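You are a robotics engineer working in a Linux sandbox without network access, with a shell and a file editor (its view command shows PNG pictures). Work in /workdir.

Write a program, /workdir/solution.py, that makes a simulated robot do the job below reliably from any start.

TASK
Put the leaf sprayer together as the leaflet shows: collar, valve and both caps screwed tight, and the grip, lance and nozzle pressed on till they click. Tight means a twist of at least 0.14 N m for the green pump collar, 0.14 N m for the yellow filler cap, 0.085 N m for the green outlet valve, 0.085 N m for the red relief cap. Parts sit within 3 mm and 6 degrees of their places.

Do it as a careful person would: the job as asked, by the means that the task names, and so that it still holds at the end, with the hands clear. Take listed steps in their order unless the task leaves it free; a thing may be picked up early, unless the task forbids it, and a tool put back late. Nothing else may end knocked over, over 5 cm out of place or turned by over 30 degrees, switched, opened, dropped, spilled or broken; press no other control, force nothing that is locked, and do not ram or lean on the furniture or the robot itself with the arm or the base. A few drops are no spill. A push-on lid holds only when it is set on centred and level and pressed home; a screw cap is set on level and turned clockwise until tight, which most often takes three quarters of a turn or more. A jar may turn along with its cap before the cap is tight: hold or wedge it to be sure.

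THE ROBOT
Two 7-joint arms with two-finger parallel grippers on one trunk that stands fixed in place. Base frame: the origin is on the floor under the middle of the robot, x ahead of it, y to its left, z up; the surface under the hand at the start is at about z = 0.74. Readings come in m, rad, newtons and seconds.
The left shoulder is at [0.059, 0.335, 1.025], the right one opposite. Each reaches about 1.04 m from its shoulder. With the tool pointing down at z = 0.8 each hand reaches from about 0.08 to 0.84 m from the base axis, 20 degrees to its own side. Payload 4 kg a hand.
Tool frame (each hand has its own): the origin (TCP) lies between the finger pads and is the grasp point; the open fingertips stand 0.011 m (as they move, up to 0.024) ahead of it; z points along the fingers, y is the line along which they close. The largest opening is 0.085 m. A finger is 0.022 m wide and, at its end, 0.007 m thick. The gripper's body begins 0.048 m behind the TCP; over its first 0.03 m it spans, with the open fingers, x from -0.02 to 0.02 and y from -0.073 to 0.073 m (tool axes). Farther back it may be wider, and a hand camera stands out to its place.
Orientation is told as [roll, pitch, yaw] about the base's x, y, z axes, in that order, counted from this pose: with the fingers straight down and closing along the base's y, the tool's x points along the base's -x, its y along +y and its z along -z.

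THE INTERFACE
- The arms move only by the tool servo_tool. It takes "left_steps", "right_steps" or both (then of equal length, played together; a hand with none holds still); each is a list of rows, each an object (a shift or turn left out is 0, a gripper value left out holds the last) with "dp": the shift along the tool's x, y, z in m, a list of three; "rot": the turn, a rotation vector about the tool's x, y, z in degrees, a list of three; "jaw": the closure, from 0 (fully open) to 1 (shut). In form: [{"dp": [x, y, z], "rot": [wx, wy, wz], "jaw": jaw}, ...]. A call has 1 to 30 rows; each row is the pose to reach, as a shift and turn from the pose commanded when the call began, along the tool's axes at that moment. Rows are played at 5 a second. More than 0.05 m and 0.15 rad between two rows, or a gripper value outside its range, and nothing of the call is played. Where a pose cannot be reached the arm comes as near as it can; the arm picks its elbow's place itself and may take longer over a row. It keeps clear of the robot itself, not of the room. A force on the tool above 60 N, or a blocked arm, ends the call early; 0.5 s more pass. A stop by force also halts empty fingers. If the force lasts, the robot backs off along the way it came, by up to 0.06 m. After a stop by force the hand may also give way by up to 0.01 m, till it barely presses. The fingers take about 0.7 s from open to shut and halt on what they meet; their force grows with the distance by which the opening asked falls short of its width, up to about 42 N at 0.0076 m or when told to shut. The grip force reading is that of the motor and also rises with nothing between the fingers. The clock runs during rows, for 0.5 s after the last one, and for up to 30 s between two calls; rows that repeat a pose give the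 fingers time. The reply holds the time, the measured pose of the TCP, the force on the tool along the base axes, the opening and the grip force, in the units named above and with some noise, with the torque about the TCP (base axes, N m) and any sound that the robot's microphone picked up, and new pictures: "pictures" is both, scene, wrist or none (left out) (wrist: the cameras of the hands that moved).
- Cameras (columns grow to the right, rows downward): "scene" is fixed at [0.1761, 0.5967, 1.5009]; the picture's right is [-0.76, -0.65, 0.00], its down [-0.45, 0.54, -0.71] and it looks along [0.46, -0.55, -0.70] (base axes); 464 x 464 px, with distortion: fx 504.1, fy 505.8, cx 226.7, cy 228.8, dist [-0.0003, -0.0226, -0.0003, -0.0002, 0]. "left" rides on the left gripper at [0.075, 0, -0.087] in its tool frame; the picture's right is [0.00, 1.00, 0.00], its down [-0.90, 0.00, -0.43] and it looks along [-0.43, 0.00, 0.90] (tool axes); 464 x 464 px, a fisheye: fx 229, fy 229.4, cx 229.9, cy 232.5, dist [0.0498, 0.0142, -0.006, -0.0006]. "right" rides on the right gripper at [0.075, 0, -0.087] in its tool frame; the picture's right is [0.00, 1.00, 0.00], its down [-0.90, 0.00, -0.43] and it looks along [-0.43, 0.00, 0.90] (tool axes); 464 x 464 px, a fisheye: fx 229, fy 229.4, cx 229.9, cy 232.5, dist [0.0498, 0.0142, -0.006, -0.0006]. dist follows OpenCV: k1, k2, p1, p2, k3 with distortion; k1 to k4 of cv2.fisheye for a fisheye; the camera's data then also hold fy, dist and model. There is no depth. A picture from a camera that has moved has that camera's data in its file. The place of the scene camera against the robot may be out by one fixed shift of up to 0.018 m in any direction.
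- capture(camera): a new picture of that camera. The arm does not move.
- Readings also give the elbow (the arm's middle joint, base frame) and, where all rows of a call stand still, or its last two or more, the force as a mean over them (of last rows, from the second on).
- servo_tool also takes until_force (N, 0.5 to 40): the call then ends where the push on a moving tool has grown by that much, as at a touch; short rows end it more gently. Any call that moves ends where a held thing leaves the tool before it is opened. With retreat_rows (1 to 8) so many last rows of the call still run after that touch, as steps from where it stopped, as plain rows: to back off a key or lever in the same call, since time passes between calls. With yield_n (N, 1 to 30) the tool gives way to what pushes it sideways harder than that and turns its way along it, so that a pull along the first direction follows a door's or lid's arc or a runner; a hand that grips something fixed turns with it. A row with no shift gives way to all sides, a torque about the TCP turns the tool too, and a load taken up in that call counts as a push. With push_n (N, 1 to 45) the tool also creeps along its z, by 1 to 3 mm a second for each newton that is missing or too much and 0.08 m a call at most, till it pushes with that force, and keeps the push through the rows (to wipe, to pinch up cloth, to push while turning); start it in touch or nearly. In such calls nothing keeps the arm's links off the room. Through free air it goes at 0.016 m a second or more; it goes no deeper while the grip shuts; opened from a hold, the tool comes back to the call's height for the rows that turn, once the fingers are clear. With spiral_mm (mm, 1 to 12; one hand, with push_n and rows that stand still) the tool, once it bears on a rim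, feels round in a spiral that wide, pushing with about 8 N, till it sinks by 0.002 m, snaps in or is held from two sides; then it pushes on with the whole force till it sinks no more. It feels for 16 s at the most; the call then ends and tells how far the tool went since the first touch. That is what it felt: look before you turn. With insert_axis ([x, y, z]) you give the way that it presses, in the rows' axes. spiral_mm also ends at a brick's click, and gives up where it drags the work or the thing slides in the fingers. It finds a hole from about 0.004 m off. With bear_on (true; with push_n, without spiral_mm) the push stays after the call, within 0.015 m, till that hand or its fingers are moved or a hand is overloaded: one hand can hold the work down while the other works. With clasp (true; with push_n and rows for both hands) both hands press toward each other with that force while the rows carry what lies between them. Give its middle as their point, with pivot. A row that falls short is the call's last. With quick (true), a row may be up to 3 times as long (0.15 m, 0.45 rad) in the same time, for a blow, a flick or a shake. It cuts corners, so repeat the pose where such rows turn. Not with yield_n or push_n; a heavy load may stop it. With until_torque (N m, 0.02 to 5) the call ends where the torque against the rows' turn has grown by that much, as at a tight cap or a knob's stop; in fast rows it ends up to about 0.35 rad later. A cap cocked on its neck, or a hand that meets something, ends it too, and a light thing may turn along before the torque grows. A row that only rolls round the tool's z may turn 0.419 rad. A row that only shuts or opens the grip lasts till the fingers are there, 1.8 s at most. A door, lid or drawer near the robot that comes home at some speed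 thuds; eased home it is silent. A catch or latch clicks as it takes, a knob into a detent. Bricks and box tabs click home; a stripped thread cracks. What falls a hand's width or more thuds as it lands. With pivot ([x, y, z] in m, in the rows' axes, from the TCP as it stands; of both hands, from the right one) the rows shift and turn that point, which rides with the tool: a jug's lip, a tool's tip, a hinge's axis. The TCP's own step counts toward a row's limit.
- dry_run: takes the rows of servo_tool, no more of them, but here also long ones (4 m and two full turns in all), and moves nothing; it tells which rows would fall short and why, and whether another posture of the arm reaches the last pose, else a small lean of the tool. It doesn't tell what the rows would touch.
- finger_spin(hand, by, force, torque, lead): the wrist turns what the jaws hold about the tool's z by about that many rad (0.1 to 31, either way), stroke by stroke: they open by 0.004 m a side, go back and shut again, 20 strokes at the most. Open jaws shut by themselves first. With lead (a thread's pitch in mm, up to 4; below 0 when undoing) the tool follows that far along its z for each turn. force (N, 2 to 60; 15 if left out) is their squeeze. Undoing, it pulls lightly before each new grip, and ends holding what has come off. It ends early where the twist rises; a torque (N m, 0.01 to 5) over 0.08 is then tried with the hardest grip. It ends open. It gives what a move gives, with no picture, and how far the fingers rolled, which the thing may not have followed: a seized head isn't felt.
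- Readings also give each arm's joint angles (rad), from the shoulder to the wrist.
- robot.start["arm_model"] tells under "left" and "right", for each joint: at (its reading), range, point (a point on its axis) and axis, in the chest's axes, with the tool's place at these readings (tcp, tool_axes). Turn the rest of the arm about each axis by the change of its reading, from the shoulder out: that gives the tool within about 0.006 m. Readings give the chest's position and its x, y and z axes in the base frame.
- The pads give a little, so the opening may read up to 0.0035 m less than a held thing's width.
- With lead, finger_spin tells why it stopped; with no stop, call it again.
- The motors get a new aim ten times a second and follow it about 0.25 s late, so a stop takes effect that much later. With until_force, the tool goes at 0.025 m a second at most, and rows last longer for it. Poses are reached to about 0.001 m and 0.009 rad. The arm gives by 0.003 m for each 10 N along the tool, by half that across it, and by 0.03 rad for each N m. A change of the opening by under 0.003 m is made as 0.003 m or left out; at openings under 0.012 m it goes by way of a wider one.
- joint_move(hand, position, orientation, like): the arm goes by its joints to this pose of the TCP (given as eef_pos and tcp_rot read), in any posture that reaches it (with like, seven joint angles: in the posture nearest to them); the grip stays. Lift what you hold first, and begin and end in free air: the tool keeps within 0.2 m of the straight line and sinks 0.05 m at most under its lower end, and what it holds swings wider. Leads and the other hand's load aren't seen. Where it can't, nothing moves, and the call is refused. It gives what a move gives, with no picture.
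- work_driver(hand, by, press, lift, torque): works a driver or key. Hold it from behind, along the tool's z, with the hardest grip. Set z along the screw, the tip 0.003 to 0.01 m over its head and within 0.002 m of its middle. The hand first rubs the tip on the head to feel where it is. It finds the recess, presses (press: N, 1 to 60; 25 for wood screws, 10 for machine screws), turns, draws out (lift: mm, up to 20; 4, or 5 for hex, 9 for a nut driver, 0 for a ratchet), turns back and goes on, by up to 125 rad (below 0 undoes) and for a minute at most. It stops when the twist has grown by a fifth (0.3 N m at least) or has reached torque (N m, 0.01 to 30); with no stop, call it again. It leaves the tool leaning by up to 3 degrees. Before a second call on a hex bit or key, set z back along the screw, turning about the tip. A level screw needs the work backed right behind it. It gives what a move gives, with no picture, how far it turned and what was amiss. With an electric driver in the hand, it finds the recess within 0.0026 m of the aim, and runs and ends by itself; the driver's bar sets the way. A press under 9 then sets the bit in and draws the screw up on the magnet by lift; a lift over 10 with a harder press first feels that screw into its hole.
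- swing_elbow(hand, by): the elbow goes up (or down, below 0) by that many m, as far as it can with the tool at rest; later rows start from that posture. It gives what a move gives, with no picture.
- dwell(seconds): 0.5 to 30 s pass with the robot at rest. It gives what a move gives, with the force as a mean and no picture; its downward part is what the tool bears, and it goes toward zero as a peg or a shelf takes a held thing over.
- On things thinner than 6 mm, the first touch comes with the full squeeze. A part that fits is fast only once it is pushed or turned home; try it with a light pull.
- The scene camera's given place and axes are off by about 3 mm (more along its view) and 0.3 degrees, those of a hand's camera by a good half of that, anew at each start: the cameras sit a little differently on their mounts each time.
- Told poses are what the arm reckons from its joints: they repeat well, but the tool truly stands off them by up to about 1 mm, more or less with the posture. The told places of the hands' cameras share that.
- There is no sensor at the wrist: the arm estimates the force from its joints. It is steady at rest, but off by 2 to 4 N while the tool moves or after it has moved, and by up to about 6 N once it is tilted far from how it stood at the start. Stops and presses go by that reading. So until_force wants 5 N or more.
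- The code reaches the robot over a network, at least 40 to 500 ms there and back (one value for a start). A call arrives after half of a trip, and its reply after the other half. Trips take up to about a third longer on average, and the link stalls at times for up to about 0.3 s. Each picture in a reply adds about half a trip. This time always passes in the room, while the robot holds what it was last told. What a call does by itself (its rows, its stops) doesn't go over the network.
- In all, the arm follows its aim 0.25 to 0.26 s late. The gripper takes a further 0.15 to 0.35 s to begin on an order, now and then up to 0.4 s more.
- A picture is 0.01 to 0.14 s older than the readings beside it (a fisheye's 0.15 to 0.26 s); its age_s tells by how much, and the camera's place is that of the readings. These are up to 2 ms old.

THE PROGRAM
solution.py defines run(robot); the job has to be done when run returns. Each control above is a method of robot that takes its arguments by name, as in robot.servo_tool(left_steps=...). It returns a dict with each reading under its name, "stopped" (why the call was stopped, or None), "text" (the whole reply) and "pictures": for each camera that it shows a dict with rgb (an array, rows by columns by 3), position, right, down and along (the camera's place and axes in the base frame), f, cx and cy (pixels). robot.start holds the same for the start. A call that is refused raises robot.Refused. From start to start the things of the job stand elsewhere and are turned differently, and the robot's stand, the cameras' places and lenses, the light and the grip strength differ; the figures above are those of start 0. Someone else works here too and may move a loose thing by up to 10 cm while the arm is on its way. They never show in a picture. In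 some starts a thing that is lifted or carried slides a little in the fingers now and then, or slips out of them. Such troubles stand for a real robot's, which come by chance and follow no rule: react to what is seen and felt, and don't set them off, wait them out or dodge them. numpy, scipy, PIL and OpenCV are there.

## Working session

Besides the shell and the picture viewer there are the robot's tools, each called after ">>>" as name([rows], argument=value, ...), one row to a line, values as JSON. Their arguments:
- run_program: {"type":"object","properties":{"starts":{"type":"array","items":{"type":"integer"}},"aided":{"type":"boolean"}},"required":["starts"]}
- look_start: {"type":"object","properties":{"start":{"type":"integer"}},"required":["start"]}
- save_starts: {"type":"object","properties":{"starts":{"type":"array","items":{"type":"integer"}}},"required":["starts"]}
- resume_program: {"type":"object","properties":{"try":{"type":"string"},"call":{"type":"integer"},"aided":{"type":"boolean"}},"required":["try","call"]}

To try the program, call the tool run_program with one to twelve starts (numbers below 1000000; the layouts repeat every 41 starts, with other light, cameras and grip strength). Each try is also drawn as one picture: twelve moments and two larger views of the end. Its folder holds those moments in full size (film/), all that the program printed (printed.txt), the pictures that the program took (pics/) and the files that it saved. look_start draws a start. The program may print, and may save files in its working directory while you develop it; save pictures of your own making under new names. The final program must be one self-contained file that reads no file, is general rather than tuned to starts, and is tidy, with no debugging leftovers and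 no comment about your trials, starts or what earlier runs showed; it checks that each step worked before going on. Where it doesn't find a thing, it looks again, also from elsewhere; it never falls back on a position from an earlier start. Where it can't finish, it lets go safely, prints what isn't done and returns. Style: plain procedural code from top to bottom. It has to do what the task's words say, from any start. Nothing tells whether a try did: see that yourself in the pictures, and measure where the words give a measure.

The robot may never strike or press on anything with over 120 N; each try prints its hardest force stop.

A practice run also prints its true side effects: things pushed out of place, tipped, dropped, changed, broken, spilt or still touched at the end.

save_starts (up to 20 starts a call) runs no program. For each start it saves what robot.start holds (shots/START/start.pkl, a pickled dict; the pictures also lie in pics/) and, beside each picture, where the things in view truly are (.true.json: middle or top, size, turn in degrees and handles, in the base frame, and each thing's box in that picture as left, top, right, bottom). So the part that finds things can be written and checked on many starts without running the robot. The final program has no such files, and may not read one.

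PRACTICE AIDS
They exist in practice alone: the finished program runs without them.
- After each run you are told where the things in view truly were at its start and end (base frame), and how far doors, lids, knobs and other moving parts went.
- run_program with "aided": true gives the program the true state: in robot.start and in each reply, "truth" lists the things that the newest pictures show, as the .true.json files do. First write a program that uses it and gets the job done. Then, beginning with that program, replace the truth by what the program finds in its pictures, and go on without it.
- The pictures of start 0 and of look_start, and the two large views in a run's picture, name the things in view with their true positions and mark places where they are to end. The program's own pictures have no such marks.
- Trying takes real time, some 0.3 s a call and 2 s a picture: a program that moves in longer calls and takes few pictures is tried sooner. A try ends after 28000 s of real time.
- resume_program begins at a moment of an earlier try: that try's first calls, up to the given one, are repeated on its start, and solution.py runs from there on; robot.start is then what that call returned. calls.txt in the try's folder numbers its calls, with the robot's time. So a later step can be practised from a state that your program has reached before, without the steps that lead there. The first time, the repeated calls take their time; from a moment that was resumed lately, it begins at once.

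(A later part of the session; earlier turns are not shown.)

```bash
cd /workdir; cat src/h_plan.py; cat dev/sim.py
```

```text
# ---------------------------------------------------------------- choosing grasps

def grip_width(name):
    return PARTS[name]["width"]


def band_grasps(name, z0, z1, lean, across):
    """The shallowest grasps at this lean that touch half, three quarters and all of a band: their shares and poses."""
    width, full = grip_width(name), min(z1 - z0 - 1, 16)
    axis, wanted = np.arange(z0 + 0.25, z1, 0.5)[:, None] * Z, [max(share * full, 4.5) for share in (0.5, 0.75, 1)]
    solids = part_solids(name)[:-len(SPOUT) if name == "nozzle" else None]
    levels = np.arange(z0 - 8, z1 + 8) if abs(lean) > 90 or z1 < height(name) / 1.9 else np.arange(z1 + 8, z0 - 8, -1)
    for level in levels:
        G = pose((-across, 17.55 * (name == "seal"), level)) @ turn(Y, lean) @ DOWNWARD @ pose(-tip(width) * Z)
        x, _, z = carry(inverse(G), axis).T
        contact = 0.5 * ((abs(x) < 10) & (z < tip(width) - 0.5) & (z > tip(width) - 36)).sum()
        if wanted and contact >= wanted[0]:
            wanted = [length for length in wanted if length > contact]
            if all(clearance(solids, carry(G, hand_shape(width + 1)[1]) + by * Z, 1) > -0.1 for by in (-1, 1)):
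                yield min(contact / full, 1), G


@functools.lru_cache(None)
def grasps(name):
    """The ways to hold a part, cheapest first: a price, the tool's lean from the part's axis, its pose in the part's frame.

    The seal is pinched by its wall, all else across its axis.
    """
    found = []
    for lean in [0] + [sign * a for a in (8, 16, 24, 34, 45, 56, 68, 80, 90, 120, 135, 150) for sign in (1, -1)]:
        for depth in (1, 4, 7, 11) if abs(lean) > 30 else (4,):
            for band in PARTS[name]["bands"]:
                found += [(5 * (1 - share) + abs(lean) / 16 + (depth == 1), lean, G)
                          for share, G in band_grasps(name, *band, lean, depth * np.sin(np.radians(lean)))]
    return sorted([g for g in found if name != "seal" or abs(g[1]) < 30], key=lambda g: g[0])


def backed(T, by):
    return T @ pose(-by * Z)


def slant(tool):
    return angle(tool[:3, 2], -Z)


def reachable(hand, poses):
    """The posture at the first of the poses, if the arm gets from there to the others too."""
    found = []
    for T in poses:
        found.append(posture(hand, T))
        if found[-1] is None or abs(found[-1] - found[0]).max() > 0.9:
            return None
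    return found[0]


def crowding(name, T, width, solids, own):
    """A price for how near the hand comes to things as it opens to the width at T and backs away; None if it touches."""
    shut, wide = hand_shape(grip_width(name) + 1)[1], hand_shape(width)[1]
    floor, things = solids[:2], solids[2:]
    room = 8
    for U, points in ((T, shut), (T, wide), (backed(T, 18), wide), (backed(T, 40), wide)):
        seen = carry(U, points)
        if clearance(floor, seen, 2) < 0.7 or clearance(own, seen, 2) < (-0.2 if points is shut else 1.5):
            return None
        room = min(room, clearance(things, seen, 8))
        if room < 1.2:
            return None
    return (8 - room) / 5


def spins(T, G):
    """The grasp G turned round the axis of a part at T: turns and tool poses, without those from below."""
    lying = abs(T[2, 2]) < 0.8
    for spin in heading(-T[2, :3]) * lying + np.arange(0, 360, 15):
        tool = T @ turn(Z, spin) @ G
        if tool[2, 2] < 0.1:
            yield spin, tool


def placings(hand, G, targets):
    """The tool poses within reach that bring a part, held in the grasp G, to one of the targets."""
    found = [SimpleNamespace(target=t, spin=spin, tool=tool, q=posture(hand, tool), checked=False)
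             for t in targets for spin, tool in ([(0, t.pose @ G)] if t.fixed else spins(t.pose, G))]
    return [place for place in found if place.q is not None]


def room_to_place(name, hand, place, solids):
    """The price of the crowding where a part is set down; None if the hand cannot do it."""
    tool, rise = place.tool, place.target.rise
    if reachable(hand, [tool, backed(tool, 45), shifted(tool, rise * Z)]) is None:
        return None
    for up in np.arange(10, rise, 15):
        if clearance(solids, carry(shifted(tool, up * Z), hand_shape(grip_width(name))[1]), 3) < 2:
            return None
    return crowding(name, tool, grip_width(name) + 7, solids, NOTHING)


def best_placing(name, hand, places, q, solids, limit=np.inf):
    """The price and the placing that is cheapest from the posture q; no placing if none is under the limit."""
    best = None
    for price, place in sorted(((effort(hand, p.q, q) + p.target.price, p) for p in places), key=lambda p: p[0]):
        if price >= limit:
            break
        if not place.checked:
            place.checked, place.crowding = True, room_to_place(name, hand, place, solids)
        if place.crowding is not None and price + place.crowding < limit:
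            limit, best = price + place.crowding, place
    return limit, best


def plan_move(name, targets):
    """The best hand, grasp and opening with which to take a loose part to one of the targets, or None.

    A target has the part's lowest pose, the height from which it is lowered there, a price, and whether its turn is fixed.
    """
    P, solids, best, limit = state.loose[name], obstacles(name), None, np.inf
    own, sided = placed(P, part_solids(name)), name == "nozzle"
    for base, _, G in grasps(name):
        tools = [(spin, tool) for spin, tool in spins(P, G) if slant(tool) < 66] if base + 0.5 < limit else []
        for hand in HANDS:
            picks = [(spin, tool, posture(hand, tool)) for spin, tool in tools]
            picks = [(base + 0.8 * (state.at_work == other(hand)) + effort(hand, q) + slant(tool) / 25, spin, tool, q)
                     for spin, tool, q in picks if q is not None]
            places, taken = None, 0
            for price, spin, tool, q in sorted(picks, key=lambda p: p[0]):
                if taken == (8 if sided else 2) or price >= limit:
                    break
                if reachable(hand, [tool, backed(tool, 45), shifted(tool, 35 * Z)]) is None:
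                    continue
                if sided or places is None:
                    places = placings(hand, turn(Z, spin) @ G, targets)
                for width in grip_width(name) + np.array([16, 9]) if places else ():
                    tight = crowding(name, tool, width, solids, own)
                    if tight is not None:
                        taken, price = taken + 1, price + tight + (width < grip_width(name) + 16)
                        rest, place = best_placing(name, hand, places, q, solids, limit - price)
                        if place:
                            limit, best = price + rest, SimpleNamespace(hand=hand, grasp=turn(Z, spin) @ G, width=width)
                        break
    return best


def plan_place(hand, targets):
    """The best placing for what the hand holds, or None."""
    name, H = state.held[hand]
    return best_placing(name, hand, placings(hand, inverse(H), targets), joints(hand), obstacles(name))[1]


def neck_targets(name):
    part = PARTS[name]
    low = (part["rest"] if "twist" in part else part.get("home", part["rest"])) + part["drop"]
    return [SimpleNamespace(pose=state.tank @ on_neck(name, low), rise=part["mouth"] + HOVER - low, fixed=name == "nozzle", price=0)]


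def free_places(count):
    """Clear spots on the table or the board, in front of the tank where both arms reach."""
    things = obstacles()[2:]
    places = [np.array([x, y, floor_under((x, y, 0))]) for x in range(400, 620, 20) for y in range(-300, 301, 25)]
    places = [p for p in places if len(set(floors_near(p, 50))) == 1 and p[2] <= BOARD_TOP]
    merits = np.minimum(distances(things, np.array(places) + 10 * Z).min(0), 110) - [np.hypot(p[0] - 480, p[1]) / 8 for p in places]
    chosen = []
    for k in np.argsort(-merits):
        if len(chosen) < count and all(np.linalg.norm(places[k] - p) > 90 for p in chosen):
            chosen.append(places[k])
    return chosen


def stopovers(name, lying):
    """Targets at which a part can be set down, to be taken up again in a better grasp."""
    radius = max(s[2] for s in PARTS[name]["sections"])
    if lying:
        poses = [(at_rest(name, (90, radius + up), place, yaw), up / 3)
                 for place in free_places(2) for yaw in (130, 180, 230) for up in (1, 9)]
    else:
        poses = [(pose(place + Z), 0) for place in free_places(3)]
    return [SimpleNamespace(pose=T, rise=HOVER, fixed=False, price=price) for T, price in poses]


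def plan_stroke(name):
    """The best hand and grasp to turn a cap, the turn at which to begin, and how far the hand can go clockwise."""
    P, solids, best = state.tank @ on_neck(name, PARTS[name]["home"]), obstacles(name), None
    for base, lean, G in grasps(name):
        if abs(lean) > 30 or best and base + abs(lean) / 16 + 1 >= best.price:
            continue
        tools = [P @ turn(Z, yaw) @ G for yaw in range(0, 360, 10)]
        postures = {hand: [reachable(hand, [tool, backed(tool, 40)]) for tool in tools] for hand in HANDS}
        clear = [any(postures[hand][k] is not None for hand in HANDS)
                 and all(clearance(solids, carry(tool, hand_shape(grip_width(name) + extra)[1]), 4) > 3 for extra in (0, 9))
                 for k, tool in enumerate(tools)]
        for hand in HANDS:
            run = []
            for k in range(72, -1, -1):
                q = postures[hand][k % 36]
                usable = q is not None and abs(q[5]) > 0.4 and clear[k % 36] and k > 0
                if run and not (usable and abs(q - run[-1][1]).max() < 0.4):
                    span = 10 * (run[0][0] - run[-1][0])
                    price = base + abs(lean) / 16 + 300 / (span + 1) + 0.8 * (state.at_work == other(hand))
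                    if span >= 30 and (not best or price < best.price):
                        best = SimpleNamespace(price=price, hand=hand, grasp=G, yaw=10 * run[0][0], span=span)
                    run = []
                if usable:
                    run.append((k, q))
    return best
"""Kinematic dry run of the whole job without vision: checks planning and routing on the true layouts."""
import sys,time,glob,os; sys.path.insert(0,'/workdir/dev')
for f in sorted(glob.glob('/workdir/src/[a-z]_*.py')): exec(compile(open(f).read(),f,'exec'))
import warnings; warnings.simplefilter('ignore')
import cam,truth as TR,pickle
np.set_printoptions(suppress=True,precision=2,linewidth=170)
TRUE={'seal':'pump seal','barrel':'pump barrel','ball':'valve ball','plunger':'pump plunger','collar':'green pump collar','grip':'black pump grip','poppet':'relief poppet','strainer':'filler strainer','red cap':'red relief cap','yellow cap':'yellow filler cap','dip tube':'dip tube','valve':'green outlet valve','lance':'brass lance','filter':'nozzle filter','nozzle':'orange nozzle'}
class Fake:
    class Refused(Exception): pass
    def __init__(s,n):
        s.start=cam.start(n); s.r=dict(s.start); state.reading=s.r; s.T={h:measured(h) for h in HANDS}; s.name=None; s.turned=0; s.notes=[]; s.jm=0
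        for h in HANDS: s.r[h+'_ft_torque']=[0,0,0]
    def put(s,h,T,q=None):
        s.T[h]=T; s.r=dict(s.r); s.r[h+'_eef_pos']=T[:3,3]/1000; s.r[h+'_tcp_rot']=Rotation.from_matrix((T@DOWNWARD)[:3,:3]).as_euler('xyz'); q=s.r[h+'_joint angles']=posture(h,T,np.array(s.r[h+'_joint angles'] if q is None else q))
        far=np.linalg.norm(mirrored(h,T)[:3,3]-WRIST_TO_TCP*mirrored(h,T)[:3,2]-SHOULDER)
        if far>730 or (abs(q)>JOINT_LIMITS+[0,0,0,.05,.6,.12,.17]).any(): s.notes.append('%s LIMIT %s %.0f'%(s.name,q,far))
        if state.tank is not None and s.name:
            c=clearance(obstacles(s.name),carry(T,hand_shape(round(opening(h)))[1]),2)
            if c<-2.5 and not s.pushing: s.notes.append('%s HIT %.1f'%(s.name,c))
    def servo_tool(s,**k):
        s.pushing=sys._getframe(3).f_code.co_name in('press','stroke','wind','lower'); s.r=dict(s.r,stopped=None,heard='click' if sys._getframe(3).f_code.co_name=='press' else None,text='')
        for h in HANDS:
            t0=s.r[h+'_ft_torque'][2]; T0=s.T[h]; rows=k.get(h+'_steps',[]); assert len(rows)<=30; zc=PARTS[s.name]['rest'] if 'until_force' in k and sys._getframe(3).f_code.co_name=='lower' and h in state.held else None
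            for r in rows:
                T=T0@pose(np.array(r.get('dp',[0,0,0]))*1000,Rotation.from_rotvec(r.get('rot',[0,0,0]),degrees=True).as_matrix()); g=gap(T,s.T[h])
                assert g[0]<50 and (g[1]<8.59 or g[1]<24 and angle(T[:3,2],s.T[h][:3,2])<.01 and g[0]<.01),g
                if opening(h)<grip_width(s.name or 'ball')+1 and s.pushing and h not in state.held:
                    s.turned+=wrapped(heading(s.T[h][:3,1])-heading(T[:3,1])); s.r[h+'_ft_torque']=[0,0,max(0,s.turned-720)*.013]
                else: s.r[h+'_ft_torque']=[0,0,0]
                if 'jaw' in r: s.r[h+'_grip_width']=(grip_width(s.name) if r['jaw']==1 else FULL_OPENING*(1-r['jaw']))/1000
                s.put(h,T); s.r['time']+=.2
                if zc is not None and (inverse(state.tank)@T@state.held[h][1])[2,3]<zc+1: s.r['stopped']='force'; break
                if 'until_torque' in k and s.r[h+'_ft_torque'][2]>k['until_torque']+t0: s.r['stopped']='torque'; s.r['text']="row's line"; break
        s.r['time']+=.7; return s.r
    def joint_move(s,hand,position,orientation,like): s.put(hand,pose(np.array(position)*1000,Rotation.from_euler('xyz',orientation).as_matrix())@DOWNWARD,like); s.jm+=1; s.r['time']+=8; return s.r
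    def swing_elbow(s,**k): return s.r
    def dwell(s,**k): return s.r
def photograph(hand): return SimpleNamespace(hand=hand,told=measured(hand)@pose(CAMERA))
def track_tank(*p): return True
def tank_follows(h,a,d): return min(d,max(0,F.turned-720))
def look_closely(n,p):
    T=state.loose[n]
    if n in F.moved:
        c=middle(n,T); way=min(resting_ways(n),key=lambda w:abs(w[0]-angle(T[:3,2],Z))); state.loose[n]=at_rest(n,way,np.r_[c[:2],floor_under(c)],heading(T[:3,2]),79*(way[0]>0)); F.moved.remove(n)
    return True
def look_in_hand(h,p): return True
def look_at_rod(p): state.mounted['plunger']=on_neck('plunger',57.9)@turn(Z,rng.uniform(0,360))@turn(Y,6); return True
def look_at_seat(n,p): return True
def pushing(hand,T,n): return T
_sd=set_down
def set_down(h,t): F.moved.append(state.held[h][0]); F.notes.append('stage '+state.held[h][0]); _sd(h,t)
_mount=mount
def mount(n): F.name=n; F.turned=0; _mount(n)
_take=take
def take(n,pl):
    if slant(pl.grasp)>30 and n not in('valve','nozzle'): F.notes.append('%s lean %d'%(n,slant(pl.grasp)))
    _take(n,pl)
_ps=plan_stroke
def plan_stroke(n):
    r=_ps(n); F.notes.append('%s:%s'%(n[0],r and (round(slant(r.grasp)),r.span))); return r
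def survey():
    t=TR.truth(N); state.tank=state.board=pose(np.array([*t['sprayer tank']['centre'][:2],0])*1000+[0,25.5,BOARD_TOP]); park('left'); park('right'); state.at_work='left'
    for n,tn in TRUE.items():
        if tn not in t: F.notes.append('unseen '+n); c=carry(state.tank,(136,-110,0)); tilt=0
        else: c=np.array(t[tn]['centre'])*1000; tilt=0 if n=='ball' else t[tn]['tilt']
        way=min(resting_ways(n),key=lambda w:abs(w[0]-tilt)); 
        for k in range(30):
            T=at_rest(n,way,np.r_[c[:2],floor_under(c)],rng.uniform(0,360),rng.choice([79,-79]))
            if not way[0] or clearance(obstacles(n)[1:],carry(T,part_skin(n)),2)>-1: break
        state.loose[n]=T
for a in sys.argv[1:]:
    N=int(a)%100; rng=np.random.default_rng(int(a)); t=time.time(); F=Fake(N); F.moved=[]; print('== start',a,flush=True); run(F)
    notes=[x for i,x in enumerate(F.notes) if i==0 or x[:12]!=F.notes[i-1][:12]]
    print('  tank',state.tank[:2,3],'cpu %.0f sim %.0f jm %d'%(time.time()-t,F.r['time'],F.jm),notes,flush=True)
```

>>> run_program(starts=[0,1,6,7,9,12,18,19,22,33,10,29], aided=true)

```text
start 0: the program ran to its end; ended at 1109 s after 499 calls; force stops 0; side effects: none; picture: runs/019_start0/film.png
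truly, at the start (base frame, m): pump seal middle [0.49, -0.128, 0.749], turned 109.0 degrees; pump barrel middle [0.731, 0.334, 0.788], turned -91.0 degrees; valve ball middle [0.469, 0.151, 0.749], turned -95.0 degrees; pump plunger middle [0.72, 0.16, 0.803], turned -90.0 degrees; filler strainer middle [0.796, -0.208, 0.775], turned 156.0 degrees; dip tube middle [0.76, -0.45, 0.802], turned -90.0 degrees; nozzle filter middle [0.49, -0.265, 0.749], turned 100.0 degrees; relief poppet middle [0.511, 0.323, 0.754], turned -24.0 degrees; green pump collar middle [0.661, 0.086, 0.765], turned 0.0 degrees; black pump grip middle [0.642, 0.317, 0.756], turned -136.0 degrees; yellow filler cap middle [0.68, -0.4, 0.762], turned -90.0 degrees; green outlet valve middle [0.484, -0.424, 0.753], turned -3.0 degrees; brass lance middle [0.73, 0.24, 0.793], turned -90.0 degrees; orange nozzle middle [0.628, -0.31, 0.766], turned -90.0 degrees; red relief cap middle [0.571, -0.481, 0.763], turned -118.0 degrees; sprayer tank middle [0.66, -0.125, 0.81], turned -90.0 degrees
truly, at the end (base frame, m): pump plunger middle [0.667, -0.048, 0.861], turned -132.0 degrees; green pump collar middle [0.666, -0.048, 0.87], turned -53.0 degrees; black pump grip middle [0.667, -0.048, 0.918], turned 112.0 degrees; yellow filler cap middle [0.63, -0.16, 0.863], turned -94.0 degrees; green outlet valve middle [0.681, -0.113, 0.878], turned -120.0 degrees; brass lance middle [0.683, -0.114, 0.94], turned -71.0 degrees; orange nozzle middle [0.676, -0.112, 0.991], turned -107.0 degrees; red relief cap middle [0.614, -0.092, 0.863], turned -92.0 degrees; muslin middle [0.597, -0.693, 0.757], its own corners [[0.703, -0.629, 0.741], [0.662, -0.735, 0.741], [0.624, -0.835, 0.761], [0.45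, -0.622, 0.741]], 38% lying open
Trouble: the fingers met something on their way to the valve
Trouble: the fingers met something on their way to the valve
Trouble: the fingers met something on their way to the valve
Trouble: the filter lies otherwise than it seemed
The sprayer is put together.

start 1: the program ran to its end; ended at 1142 s after 531 calls; force stops 0; side effects: none; picture: runs/019_start1/film.png
truly, at the start (base frame, m): pump seal middle [0.457, 0.084, 0.752], turned -143.0 degrees; pump barrel middle [0.738, 0.15, 0.797], turned -102.0 degrees; valve ball middle [0.439, 0.203, 0.749], turned -43.0 degrees; pump plunger middle [0.67, 0.21, 0.803], turned -90.0 degrees; filler strainer middle [0.854, -0.116, 0.766], turned -158.0 degrees; dip tube middle [0.71, -0.4, 0.802], turned -90.0 degrees; nozzle filter middle [0.492, -0.298, 0.758], turned 61.0 degrees; relief poppet middle [0.496, 0.218, 0.763], turned -113.0 degrees; green pump collar middle [0.609, 0.222, 0.765], turned -143.0 degrees; yellow filler cap middle [0.63, -0.385, 0.762], turned 139.0 degrees; green outlet valve middle [0.51, -0.206, 0.762], turned -13.0 degrees; brass lance middle [0.68, 0.29, 0.793], turned -90.0 degrees; orange nozzle middle [0.626, -0.307, 0.759], turned 171.0 degrees; red relief cap middle [0.426, -0.4, 0.754], turned 96.0 degrees; sprayer tank middle [0.61, -0.075, 0.81], turned -90.0 degrees; sprayer board middle [0.61, -0.05, 0.759], turned -90.0 degrees
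truly, at the end (base frame, m): dip tube middle [0.661, -0.014, 0.859], turned -34.0 degrees; nozzle filter middle [0.492, -0.298, 0.758], turned 61.0 degrees; green pump collar middle [0.625, 0.018, 0.87], turned 156.0 degrees; black pump grip middle [0.624, 0.017, 0.918], turned -82.0 degrees; yellow filler cap middle [0.605, -0.099, 0.863], turned 167.0 degrees; green outlet valve middle [0.511, -0.206, 0.762], turned -13.0 degrees; brass lance middle [0.68, 0.29, 0.793], turned -90.0 degrees; orange nozzle middle [0.626, -0.307, 0.759], turned 171.0 degrees; red relief cap middle [0.58, -0.034, 0.863], turned -129.0 degrees; muslin middle [0.547, -0.643, 0.757], its own corners [[0.653, -0.579, 0.741], [0.612, -0.685, 0.741], [0.574, -0.785, 0.761], [0.4, -0.572, 0.741]], 38% lying open
Trouble: the seal was not where it had been
Trouble: the red cap lies otherwise than it seemed
Trouble: the dip tube lies otherwise than it seemed
Trouble: the dip tube lies otherwise than it seemed
Trouble: the dip tube does not sit right
Trouble: no hand can take the dip tube
Trouble: the dip tube is not to be seen
Trouble: the dip tube is not to be seen
Trouble: the dip tube is not to be seen
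Not done: dip tube, valve, lance, filter, nozzle

start 6: the program ran to its end; ended at 888 s after 474 calls; force stops 0; side effects: none; picture: runs/019_start6/film.png
truly, at the start (base frame, m): pump seal middle [0.468, 0.112, 0.753], turned -15.0 degrees; pump barrel middle [0.67, 0.13, 0.797], turned -90.0 degrees; valve ball middle [0.534, 0.159, 0.758], turned 82.0 degrees; pump plunger middle [0.67, 0.21, 0.803], turned -90.0 degrees; filler strainer middle [0.711, -0.316, 0.775], turned -117.0 degrees; dip tube middle [0.71, -0.4, 0.802], turned -90.0 degrees; nozzle filter middle [0.437, -0.275, 0.749], turned -152.0 degrees; relief poppet middle [0.461, 0.308, 0.763], turned 98.0 degrees; green pump collar middle [0.615, 0.305, 0.765], turned -21.0 degrees; black pump grip middle [0.584, 0.22, 0.763], turned 31.0 degrees; yellow filler cap middle [0.631, -0.496, 0.754], turned 108.0 degrees; green outlet valve middle [0.428, -0.404, 0.753], turned -43.0 degrees; brass lance middle [0.68, 0.29, 0.793], turned -90.0 degrees; orange nozzle middle [0.627, -0.401, 0.759], turned 78.0 degrees; red relief cap middle [0.488, -0.406, 0.763], turned -62.0 degrees; sprayer tank middle [0.61, -0.075, 0.81], turned -90.0 degrees
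truly, at the end (base frame, m): pump plunger middle [0.61, 0.0, 0.861], turned -164.0 degrees; green pump collar middle [0.61, 0.0, 0.87], turned -85.0 degrees; black pump grip middle [0.61, -0.001, 0.918], turned -68.0 degrees; yellow filler cap middle [0.575, -0.113, 0.863], turned 157.0 degrees; green outlet valve middle [0.625, -0.066, 0.878], turned -94.0 degrees; brass lance middle [0.627, -0.066, 0.94], turned -25.0 degrees; orange nozzle middle [0.62, -0.064, 0.991], turned -106.0 degrees; red relief cap middle [0.558, -0.045, 0.863], turned 30.0 degrees; muslin middle [0.547, -0.643, 0.757], its own corners [[0.653, -0.579, 0.741], [0.612, -0.685, 0.741], [0.574, -0.785, 0.761], [0.4, -0.572, 0.741]], 38% lying open
The sprayer is put together.

start 7: the program ran to its end; ended at 986 s after 540 calls; force stops 0; side effects: none; picture: runs/019_start7/film.png
truly, at the start (base frame, m): pump seal middle [0.492, -0.034, 0.744], turned -158.0 degrees; pump barrel middle [0.691, 0.247, 0.797], turned 22.0 degrees; valve ball middle [0.471, 0.18, 0.749], turned -118.0 degrees; pump plunger middle [0.77, 0.21, 0.803], turned -90.0 degrees; filler strainer middle [0.767, -0.316, 0.775], turned -170.0 degrees; dip tube middle [0.81, -0.4, 0.802], turned -90.0 degrees; nozzle filter middle [0.511, -0.156, 0.749], turned -175.0 degrees; relief poppet middle [0.606, 0.223, 0.763], turned 43.0 degrees; green pump collar middle [0.7, 0.132, 0.765], turned 104.0 degrees; black pump grip middle [0.713, 0.404, 0.755], turned -91.0 degrees; yellow filler cap middle [0.739, -0.418, 0.762], turned -112.0 degrees; green outlet valve middle [0.586, -0.317, 0.763], turned -106.0 degrees; brass lance middle [0.78, 0.29, 0.793], turned -90.0 degrees;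 orange nozzle middle [0.741, -0.503, 0.75], turned -80.0 degrees; red relief cap middle [0.538, -0.234, 0.754], turned -90.0 degrees; sprayer tank middle [0.71, -0.075, 0.81], turned -90.0 degrees
truly, at the end (base frame, m): green pump collar middle [0.712, 0.007, 0.87], turned 71.0 degrees; black pump grip middle [0.711, 0.006, 0.918], turned -154.0 degrees; yellow filler cap middle [0.676, -0.106, 0.863], turned -106.0 degrees; green outlet valve middle [0.727, -0.058, 0.878], turned -131.0 degrees; brass lance middle [0.729, -0.059, 0.94], turned -99.0 degrees; orange nozzle middle [0.722, -0.058, 0.991], turned -107.0 degrees; red relief cap middle [0.66, -0.038, 0.863], turned -61.0 degrees; muslin middle [0.647, -0.643, 0.757], its own corners [[0.753, -0.579, 0.741], [0.712, -0.685, 0.741], [0.674, -0.785, 0.761], [0.5, -0.572, 0.741]], 38% lying open
Trouble: the nozzle lies otherwise than it seemed
The sprayer is put together.

start 9: the program ran to its end; ended at 587 s after 242 calls; force stops 0; side effects: none; picture: runs/019_start9/film.png
truly, at the start (base frame, m): pump seal middle [0.467, 0.122, 0.753], turned 162.0 degrees; pump barrel middle [0.663, 0.451, 0.757], turned 4.0 degrees; valve ball middle [0.323, 0.206, 0.749], turned 166.0 degrees; pump plunger middle [0.67, 0.26, 0.803], turned -90.0 degrees; filler strainer middle [0.784, -0.248, 0.766], turned 80.0 degrees; dip tube middle [0.71, -0.35, 0.802], turned -90.0 degrees; nozzle filter middle [0.509, -0.337, 0.758], turned -73.0 degrees; relief poppet middle [0.385, 0.23, 0.754], turned -90.0 degrees; green pump collar middle [0.723, 0.017, 0.765], turned -123.0 degrees; black pump grip middle [0.586, 0.211, 0.763], turned 40.0 degrees; yellow filler cap middle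 [0.626, -0.29, 0.762], turned 83.0 degrees; green outlet valve middle [0.43, -0.146, 0.753], turned -21.0 degrees; brass lance middle [0.68, 0.34, 0.793], turned -90.0 degrees; orange nozzle middle [0.622, -0.377, 0.759], turned -90.0 degrees; red relief cap middle [0.439, -0.275, 0.755], turned 92.0 degrees; sprayer tank middle [0.61, -0.025, 0.81], turned -90.0 degrees
truly, at the end (base frame, m): filler strainer middle [0.6, -0.058, 0.845], turned 74.0 degrees; dip tube middle [0.71, -0.35, 0.802], turned -90.0 degrees; nozzle filter middle [0.509, -0.337, 0.758], turned -73.0 degrees; relief poppet middle [0.57, 0.005, 0.856], turned -141.0 degrees; green pump collar middle [0.611, 0.059, 0.87], turned -103.0 degrees; black pump grip middle [0.613, 0.059, 0.918], turned 11.0 degrees; yellow filler cap middle [0.626, -0.29, 0.762], turned 83.0 degrees; green outlet valve middle [0.43, -0.146, 0.753], turned -21.0 degrees; brass lance middle [0.68, 0.34, 0.793], turned -90.0 degrees; orange nozzle middle [0.622, -0.378, 0.759], turned -90.0 degrees; red relief cap middle [0.439, -0.275, 0.755], turned 92.0 degrees; muslin middle [0.547, -0.593, 0.757], its own corners [[0.653, -0.529, 0.741], [0.612, -0.635, 0.741], [0.574, -0.735, 0.761], [0.4, -0.522, 0.741]], 38% lying open
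Trouble: the strainer was not where it had been
Trouble: the red cap lies otherwise than it seemed
Trouble: the robot refused a move (it found no way there; nothing moved)
Trouble: the left hand does not get to its place
Trouble: the left hand does not get to its place
Trouble: the left hand does not get to its place
Trouble: the left hand does not get to its place
Trouble: the left hand does not get to its place
Not done: red cap, yellow cap, dip tube, valve, lance, filter, nozzle

start 12: the program ran to its end; ended at 1405 s after 658 calls; force stops 0; side effects: none; picture: runs/019_start12/film.png
truly, at the start (base frame, m): pump seal middle [0.515, 0.042, 0.753], turned -88.0 degrees; pump barrel middle [0.65, 0.289, 0.797], turned -80.0 degrees; valve ball middle [0.587, 0.274, 0.758], turned 52.0 degrees; pump plunger middle [0.72, 0.16, 0.803], turned -90.0 degrees; filler strainer middle [0.869, -0.268, 0.763], turned 73.0 degrees; dip tube middle [0.76, -0.45, 0.802], turned -90.0 degrees; nozzle filter middle [0.446, -0.237, 0.749], turned 138.0 degrees; relief poppet middle [0.592, 0.163, 0.763], turned -115.0 degrees; green pump collar middle [0.645, 0.057, 0.765], turned -13.0 degrees; black pump grip middle [0.792, 0.224, 0.763], turned -2.0 degrees; yellow filler cap middle [0.636, -0.382, 0.762], turned 71.0 degrees; green outlet valve middle [0.461, -0.417, 0.753], turned -104.0 degrees; brass lance middle [0.73, 0.24, 0.793], turned -90.0 degrees; orange nozzle middle [0.628, -0.31, 0.766], turned -90.0 degrees; red relief cap middle [0.544, -0.451, 0.763], turned 1.0 degrees; sprayer tank middle [0.66, -0.125, 0.81], turned -90.0 degrees
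truly, at the end (base frame, m): pump plunger middle [0.672, -0.034, 0.861], turned 141.0 degrees; green pump collar middle [0.672, -0.034, 0.87], turned -5.0 degrees; black pump grip middle [0.673, -0.033, 0.918], turned 75.0 degrees; yellow filler cap middle [0.635, -0.146, 0.863], turned 95.0 degrees; green outlet valve middle [0.685, -0.1, 0.878], turned -95.0 degrees; brass lance middle [0.688, -0.1, 0.94], turned -118.0 degrees; orange nozzle middle [0.681, -0.098, 0.99], turned -109.0 degrees; red relief cap middle [0.619, -0.077, 0.863], turned 43.0 degrees; muslin middle [0.597, -0.693, 0.757], its own corners [[0.703, -0.629, 0.741], [0.662, -0.735, 0.741], [0.624, -0.835, 0.761], [0.45, -0.622, 0.741]], 38% lying open
Trouble: the left hand was stopped on its way
Trouble: the grip does not come to its seat
Trouble: the dip tube does not come to its seat
Trouble: no hand can take the dip tube
Trouble: the robot refused a move (it found no way there; nothing moved)
The sprayer is put together.

start 18: the program ran to its end; ended at 977 s after 505 calls; force stops 0; side effects: none; picture: runs/019_start18/film.png
truly, at the start (base frame, m): pump seal middle [0.455, -0.008, 0.751], turned -44.0 degrees; pump barrel middle [0.741, 0.022, 0.797], turned -93.0 degrees; valve ball middle [0.439, 0.253, 0.749], turned 120.0 degrees; pump plunger middle [0.67, 0.21, 0.803], turned -90.0 degrees; filler strainer middle [0.852, -0.311, 0.766], turned 33.0 degrees; dip tube middle [0.71, -0.4, 0.802], turned -90.0 degrees; nozzle filter middle [0.421, -0.357, 0.749], turned -31.0 degrees; relief poppet middle [0.522, 0.251, 0.763], turned -68.0 degrees; green pump collar middle [0.593, 0.364, 0.763], turned 86.0 degrees; black pump grip middle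 [0.672, 0.347, 0.763], turned 56.0 degrees; yellow filler cap middle [0.599, -0.499, 0.754], turned -14.0 degrees; green outlet valve middle [0.488, -0.415, 0.762], turned 16.0 degrees; brass lance middle [0.68, 0.29, 0.793], turned -90.0 degrees; orange nozzle middle [0.599, -0.336, 0.759], turned -94.0 degrees; red relief cap middle [0.526, -0.288, 0.763], turned 137.0 degrees; sprayer tank middle [0.61, -0.075, 0.81], turned -90.0 degrees
truly, at the end (base frame, m): pump plunger middle [0.626, 0.001, 0.861], turned -152.0 degrees; green pump collar middle [0.626, 0.002, 0.87], turned -23.0 degrees; black pump grip middle [0.626, 0.001, 0.918], turned -25.0 degrees; yellow filler cap middle [0.587, -0.109, 0.863], turned 50.0 degrees; green outlet valve middle [0.639, -0.063, 0.878], turned -122.0 degrees; brass lance middle [0.641, -0.065, 0.94], turned -85.0 degrees; orange nozzle middle [0.634, -0.063, 0.991], turned -108.0 degrees; red relief cap middle [0.573, -0.041, 0.863], turned -167.0 degrees; muslin middle [0.546, -0.644, 0.757], its own corners [[0.653, -0.58, 0.741], [0.612, -0.685, 0.741], [0.573, -0.785, 0.761], [0.399, -0.572, 0.741]], 38% lying open
Trouble: the seal lies otherwise than it seemed
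The sprayer is put together.

start 19: the program ran to its end; ended at 952 s after 484 calls; force stops 0; side effects: none; picture: runs/019_start19/film.png
truly, at the start (base frame, m): pump seal middle [0.448, 0.053, 0.75], turned 73.0 degrees; pump barrel middle [0.657, 0.399, 0.758], turned -12.0 degrees; valve ball middle [0.442, 0.172, 0.749], turned 92.0 degrees; pump plunger middle [0.67, 0.21, 0.803], turned -90.0 degrees; filler strainer middle [0.689, -0.505, 0.762], turned -4.0 degrees; dip tube middle [0.71, -0.4, 0.802], turned -90.0 degrees; nozzle filter middle [0.366, -0.22, 0.749], turned 107.0 degrees; relief poppet middle [0.466, 0.234, 0.763], turned 111.0 degrees; green pump collar middle [0.608, 0.214, 0.765], turned 115.0 degrees; black pump grip middle [0.738, 0.196, 0.763], turned -78.0 degrees; yellow filler cap middle [0.607, -0.472, 0.759], turned 70.0 degrees; green outlet valve middle [0.487, -0.224, 0.762], turned -156.0 degrees; brass lance middle [0.68, 0.29, 0.793], turned -90.0 degrees; orange nozzle middle [0.578, -0.26, 0.766], turned -90.0 degrees; red relief cap middle [0.55, -0.332, 0.763], turned -76.0 degrees; sprayer tank middle [0.61, -0.075, 0.81], turned -90.0 degrees
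truly, at the end (base frame, m): green pump collar middle [0.628, 0.009, 0.87], turned 71.0 degrees; black pump grip middle [0.628, 0.008, 0.918], turned -123.0 degrees; yellow filler cap middle [0.592, -0.103, 0.863], turned 116.0 degrees; green outlet valve middle [0.642, -0.056, 0.878], turned -105.0 degrees; brass lance middle [0.644, -0.057, 0.94], turned -83.0 degrees; orange nozzle middle [0.638, -0.055, 0.99], turned -107.0 degrees; red relief cap middle [0.576, -0.035, 0.863], turned -66.0 degrees; muslin middle [0.546, -0.644, 0.757], its own corners [[0.653, -0.58, 0.741], [0.612, -0.685, 0.741], [0.573, -0.785, 0.761], [0.399, -0.572, 0.741]], 38% lying open
Trouble: no hand can take the lance
The sprayer is put together.

start 22: the program ran to its end; ended at 972 s after 492 calls; force stops 0; side effects: none; picture: runs/019_start22/film.png
truly, at the start (base frame, m): pump seal middle [0.477, -0.072, 0.753], turned 51.0 degrees; pump barrel middle [0.73, 0.328, 0.797], turned 80.0 degrees; valve ball middle [0.389, 0.202, 0.749], turned 14.0 degrees; pump plunger middle [0.67, 0.26, 0.803], turned -90.0 degrees; filler strainer middle [0.821, -0.257, 0.766], turned -155.0 degrees; dip tube middle [0.71, -0.35, 0.802], turned -90.0 degrees; nozzle filter middle [0.354, -0.088, 0.749], turned 42.0 degrees; relief poppet middle [0.525, 0.27, 0.763], turned 102.0 degrees; green pump collar middle [0.588, 0.437, 0.757], turned -130.0 degrees; black pump grip middle [0.614, 0.158, 0.763], turned -177.0 degrees; yellow filler cap middle [0.587, -0.396, 0.762], turned -122.0 degrees; green outlet valve middle [0.468, -0.305, 0.762], turned 109.0 degrees; brass lance middle [0.68, 0.34, 0.793], turned -90.0 degrees; orange nozzle middle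 [0.632, -0.293, 0.759], turned 117.0 degrees; red relief cap middle [0.491, -0.437, 0.755], turned -180.0 degrees; sprayer tank middle [0.61, -0.025, 0.81], turned -90.0 degrees
truly, at the end (base frame, m): nozzle filter middle [0.638, -0.017, 0.983], turned 104.0 degrees; green pump collar middle [0.622, 0.049, 0.87], turned -153.0 degrees; black pump grip middle [0.623, 0.049, 0.918], turned 154.0 degrees; yellow filler cap middle [0.585, -0.063, 0.863], turned -131.0 degrees; green outlet valve middle [0.636, -0.017, 0.878], turned -89.0 degrees; brass lance middle [0.638, -0.017, 0.94], turned -133.0 degrees; orange nozzle middle [0.631, -0.014, 0.991], turned -109.0 degrees; red relief cap middle [0.57, 0.005, 0.863], turned -120.0 degrees; muslin middle [0.545, -0.592, 0.756], its own corners [[0.653, -0.53, 0.741], [0.612, -0.635, 0.741], [0.574, -0.737, 0.758], [0.385, -0.517, 0.741]], 40% lying open
Trouble: the left hand was stopped on its way
The sprayer is put together.

start 33: the program ran to its end; ended at 1049 s after 539 calls; force stops 0; side effects: none; picture: runs/019_start33/film.png
truly, at the start (base frame, m): pump seal middle [0.558, -0.195, 0.753], turned 62.0 degrees; pump barrel middle [0.685, 0.291, 0.788], turned 129.0 degrees; valve ball middle [0.551, 0.126, 0.758], turned -171.0 degrees; pump plunger middle [0.72, 0.11, 0.803], turned -90.0 degrees; filler strainer middle [0.833, -0.407, 0.766], turned -92.0 degrees; dip tube middle [0.76, -0.5, 0.802], turned -90.0 degrees; nozzle filter middle [0.569, -0.508, 0.758], turned 95.0 degrees; relief poppet middle [0.576, 0.224, 0.763], turned -1.0 degrees; green pump collar middle [0.635, 0.1, 0.765], turned -90.0 degrees; black pump grip middle [0.778, 0.191,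 0.763], turned -120.0 degrees; yellow filler cap middle [0.671, -0.596, 0.754], turned -127.0 degrees; green outlet valve middle [0.454, -0.289, 0.753], turned -171.0 degrees; brass lance middle [0.73, 0.19, 0.793], turned -90.0 degrees; orange nozzle middle [0.643, -0.435, 0.759], turned 96.0 degrees; red relief cap middle [0.571, -0.593, 0.755], turned -18.0 degrees; sprayer tank middle [0.66, -0.175, 0.81], turned -90.0 degrees
truly, at the end (base frame, m): pump plunger middle [0.655, -0.091, 0.861], turned 178.0 degrees; green pump collar middle [0.654, -0.091, 0.87], turned -126.0 degrees; black pump grip middle [0.656, -0.091, 0.918], turned 154.0 degrees; yellow filler cap middle [0.596, -0.194, 0.863], turned -70.0 degrees; green outlet valve middle [0.655, -0.158, 0.878], turned -106.0 degrees; brass lance middle [0.657, -0.159, 0.94], turned -114.0 degrees; orange nozzle middle [0.651, -0.155, 0.991], turned -125.0 degrees; red relief cap middle [0.594, -0.124, 0.863], turned 111.0 degrees; muslin middle [0.596, -0.742, 0.756], its own corners [[0.703, -0.679, 0.741], [0.662, -0.785, 0.741], [0.623, -0.885, 0.761], [0.435, -0.667, 0.742]], 40% lying open
Trouble: the collar was not where it had been
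The sprayer is put together.

start 10: the program ran to its end; ended at 1082 s after 578 calls; force stops 0; side effects: none; picture: runs/019_start10/film.png
truly, at the start (base frame, m): pump seal middle [0.452, 0.062, 0.75], turned -114.0 degrees; pump barrel middle [0.56, 0.403, 0.758], turned -163.0 degrees; valve ball middle [0.502, 0.235, 0.758], turned 14.0 degrees; pump plunger middle [0.67, 0.21, 0.803], turned -90.0 degrees; filler strainer middle [0.808, -0.439, 0.766], turned 147.0 degrees; dip tube middle [0.71, -0.4, 0.802], turned -90.0 degrees; nozzle filter middle [0.552, -0.381, 0.758], turned 96.0 degrees; relief poppet middle [0.543, 0.329, 0.763], turned -81.0 degrees; green pump collar middle [0.573, 0.23, 0.765], turned -147.0 degrees; black pump grip middle [0.585, 0.12, 0.763], turned -90.0 degrees; yellow filler cap middle [0.63, -0.35, 0.762], turned -90.0 degrees; green outlet valve middle [0.475, -0.183, 0.762], turned 140.0 degrees; brass lance middle [0.68, 0.29, 0.793], turned -90.0 degrees; orange nozzle middle [0.639, -0.252, 0.759], turned 40.0 degrees; red relief cap middle [0.51, -0.485, 0.754], turned 8.0 degrees; sprayer tank middle [0.61, -0.075, 0.81], turned -90.0 degrees
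truly, at the end (base frame, m): pump plunger middle [0.612, 0.005, 0.861], turned 62.0 degrees; nozzle filter middle [0.622, -0.062, 0.983], turned 109.0 degrees; green pump collar middle [0.612, 0.006, 0.87], turned -155.0 degrees; black pump grip middle [0.611, 0.004, 0.918], turned -127.0 degrees; yellow filler cap middle [0.566, -0.103, 0.863], turned -56.0 degrees; green outlet valve middle [0.62, -0.061, 0.878], turned -100.0 degrees; brass lance middle [0.622, -0.062, 0.94], turned -84.0 degrees; orange nozzle middle [0.616, -0.059, 0.991], turned -114.0 degrees; red relief cap middle [0.556, -0.034, 0.863], turned 3.0 degrees; muslin middle [0.547, -0.643, 0.757], its own corners [[0.653, -0.579, 0.741], [0.612, -0.685, 0.741], [0.574, -0.785, 0.761], [0.4, -0.572, 0.741]], 38% lying open
Trouble: the red cap was not where it had been
Trouble: the red cap does not come to its seat
Trouble: no hand can take the valve
Trouble: the nozzle has slipped
The sprayer is put together.

start 29: the program ran to its end; ended at 1020 s after 526 calls; force stops 0; side effects: none; picture: runs/019_start29/film.png
truly, at the start (base frame, m): pump seal middle [0.436, 0.216, 0.744], turned -180.0 degrees; pump barrel middle [0.722, 0.499, 0.757], turned -13.0 degrees; valve ball middle [0.411, 0.324, 0.749], turned 159.0 degrees; pump plunger middle [0.67, 0.31, 0.803], turned -90.0 degrees; filler strainer middle [0.819, -0.151, 0.762], turned -58.0 degrees; dip tube middle [0.71, -0.3, 0.802], turned -90.0 degrees; nozzle filter middle [0.478, -0.348, 0.758], turned -8.0 degrees; relief poppet middle [0.515, 0.368, 0.763], turned 64.0 degrees; green pump collar middle [0.713, 0.2, 0.765], turned -5.0 degrees; black pump grip middle [0.595, 0.212, 0.763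], turned -9.0 degrees; yellow filler cap middle [0.714, -0.398, 0.754], turned -63.0 degrees; green outlet valve middle [0.44, -0.07, 0.757], turned -111.0 degrees; brass lance middle [0.68, 0.39, 0.793], turned -90.0 degrees; orange nozzle middle [0.59, -0.194, 0.759], turned 5.0 degrees; red relief cap middle [0.447, -0.26, 0.759], turned 152.0 degrees; sprayer tank middle [0.61, 0.025, 0.81], turned -90.0 degrees
truly, at the end (base frame, m): green pump collar middle [0.622, 0.108, 0.87], turned -29.0 degrees; black pump grip middle [0.622, 0.107, 0.918], turned -69.0 degrees; yellow filler cap middle [0.588, -0.005, 0.863], turned -69.0 degrees; green outlet valve middle [0.637, 0.043, 0.878], turned -114.0 degrees; brass lance middle [0.64, 0.042, 0.94], turned -158.0 degrees; orange nozzle middle [0.633, 0.044, 0.991], turned -105.0 degrees; red relief cap middle [0.571, 0.063, 0.863], turned -162.0 degrees; muslin middle [0.546, -0.544, 0.757], its own corners [[0.653, -0.48, 0.741], [0.612, -0.585, 0.741], [0.573, -0.685, 0.761], [0.399, -0.472, 0.741]], 38% lying open
Trouble: the grip was not where it had been
Trouble: the valve lies otherwise than it seemed
Trouble: the fingers missed the valve
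Trouble: the valve was not where it had been
Trouble: the valve lies otherwise than it seemed
The sprayer is put together.
```

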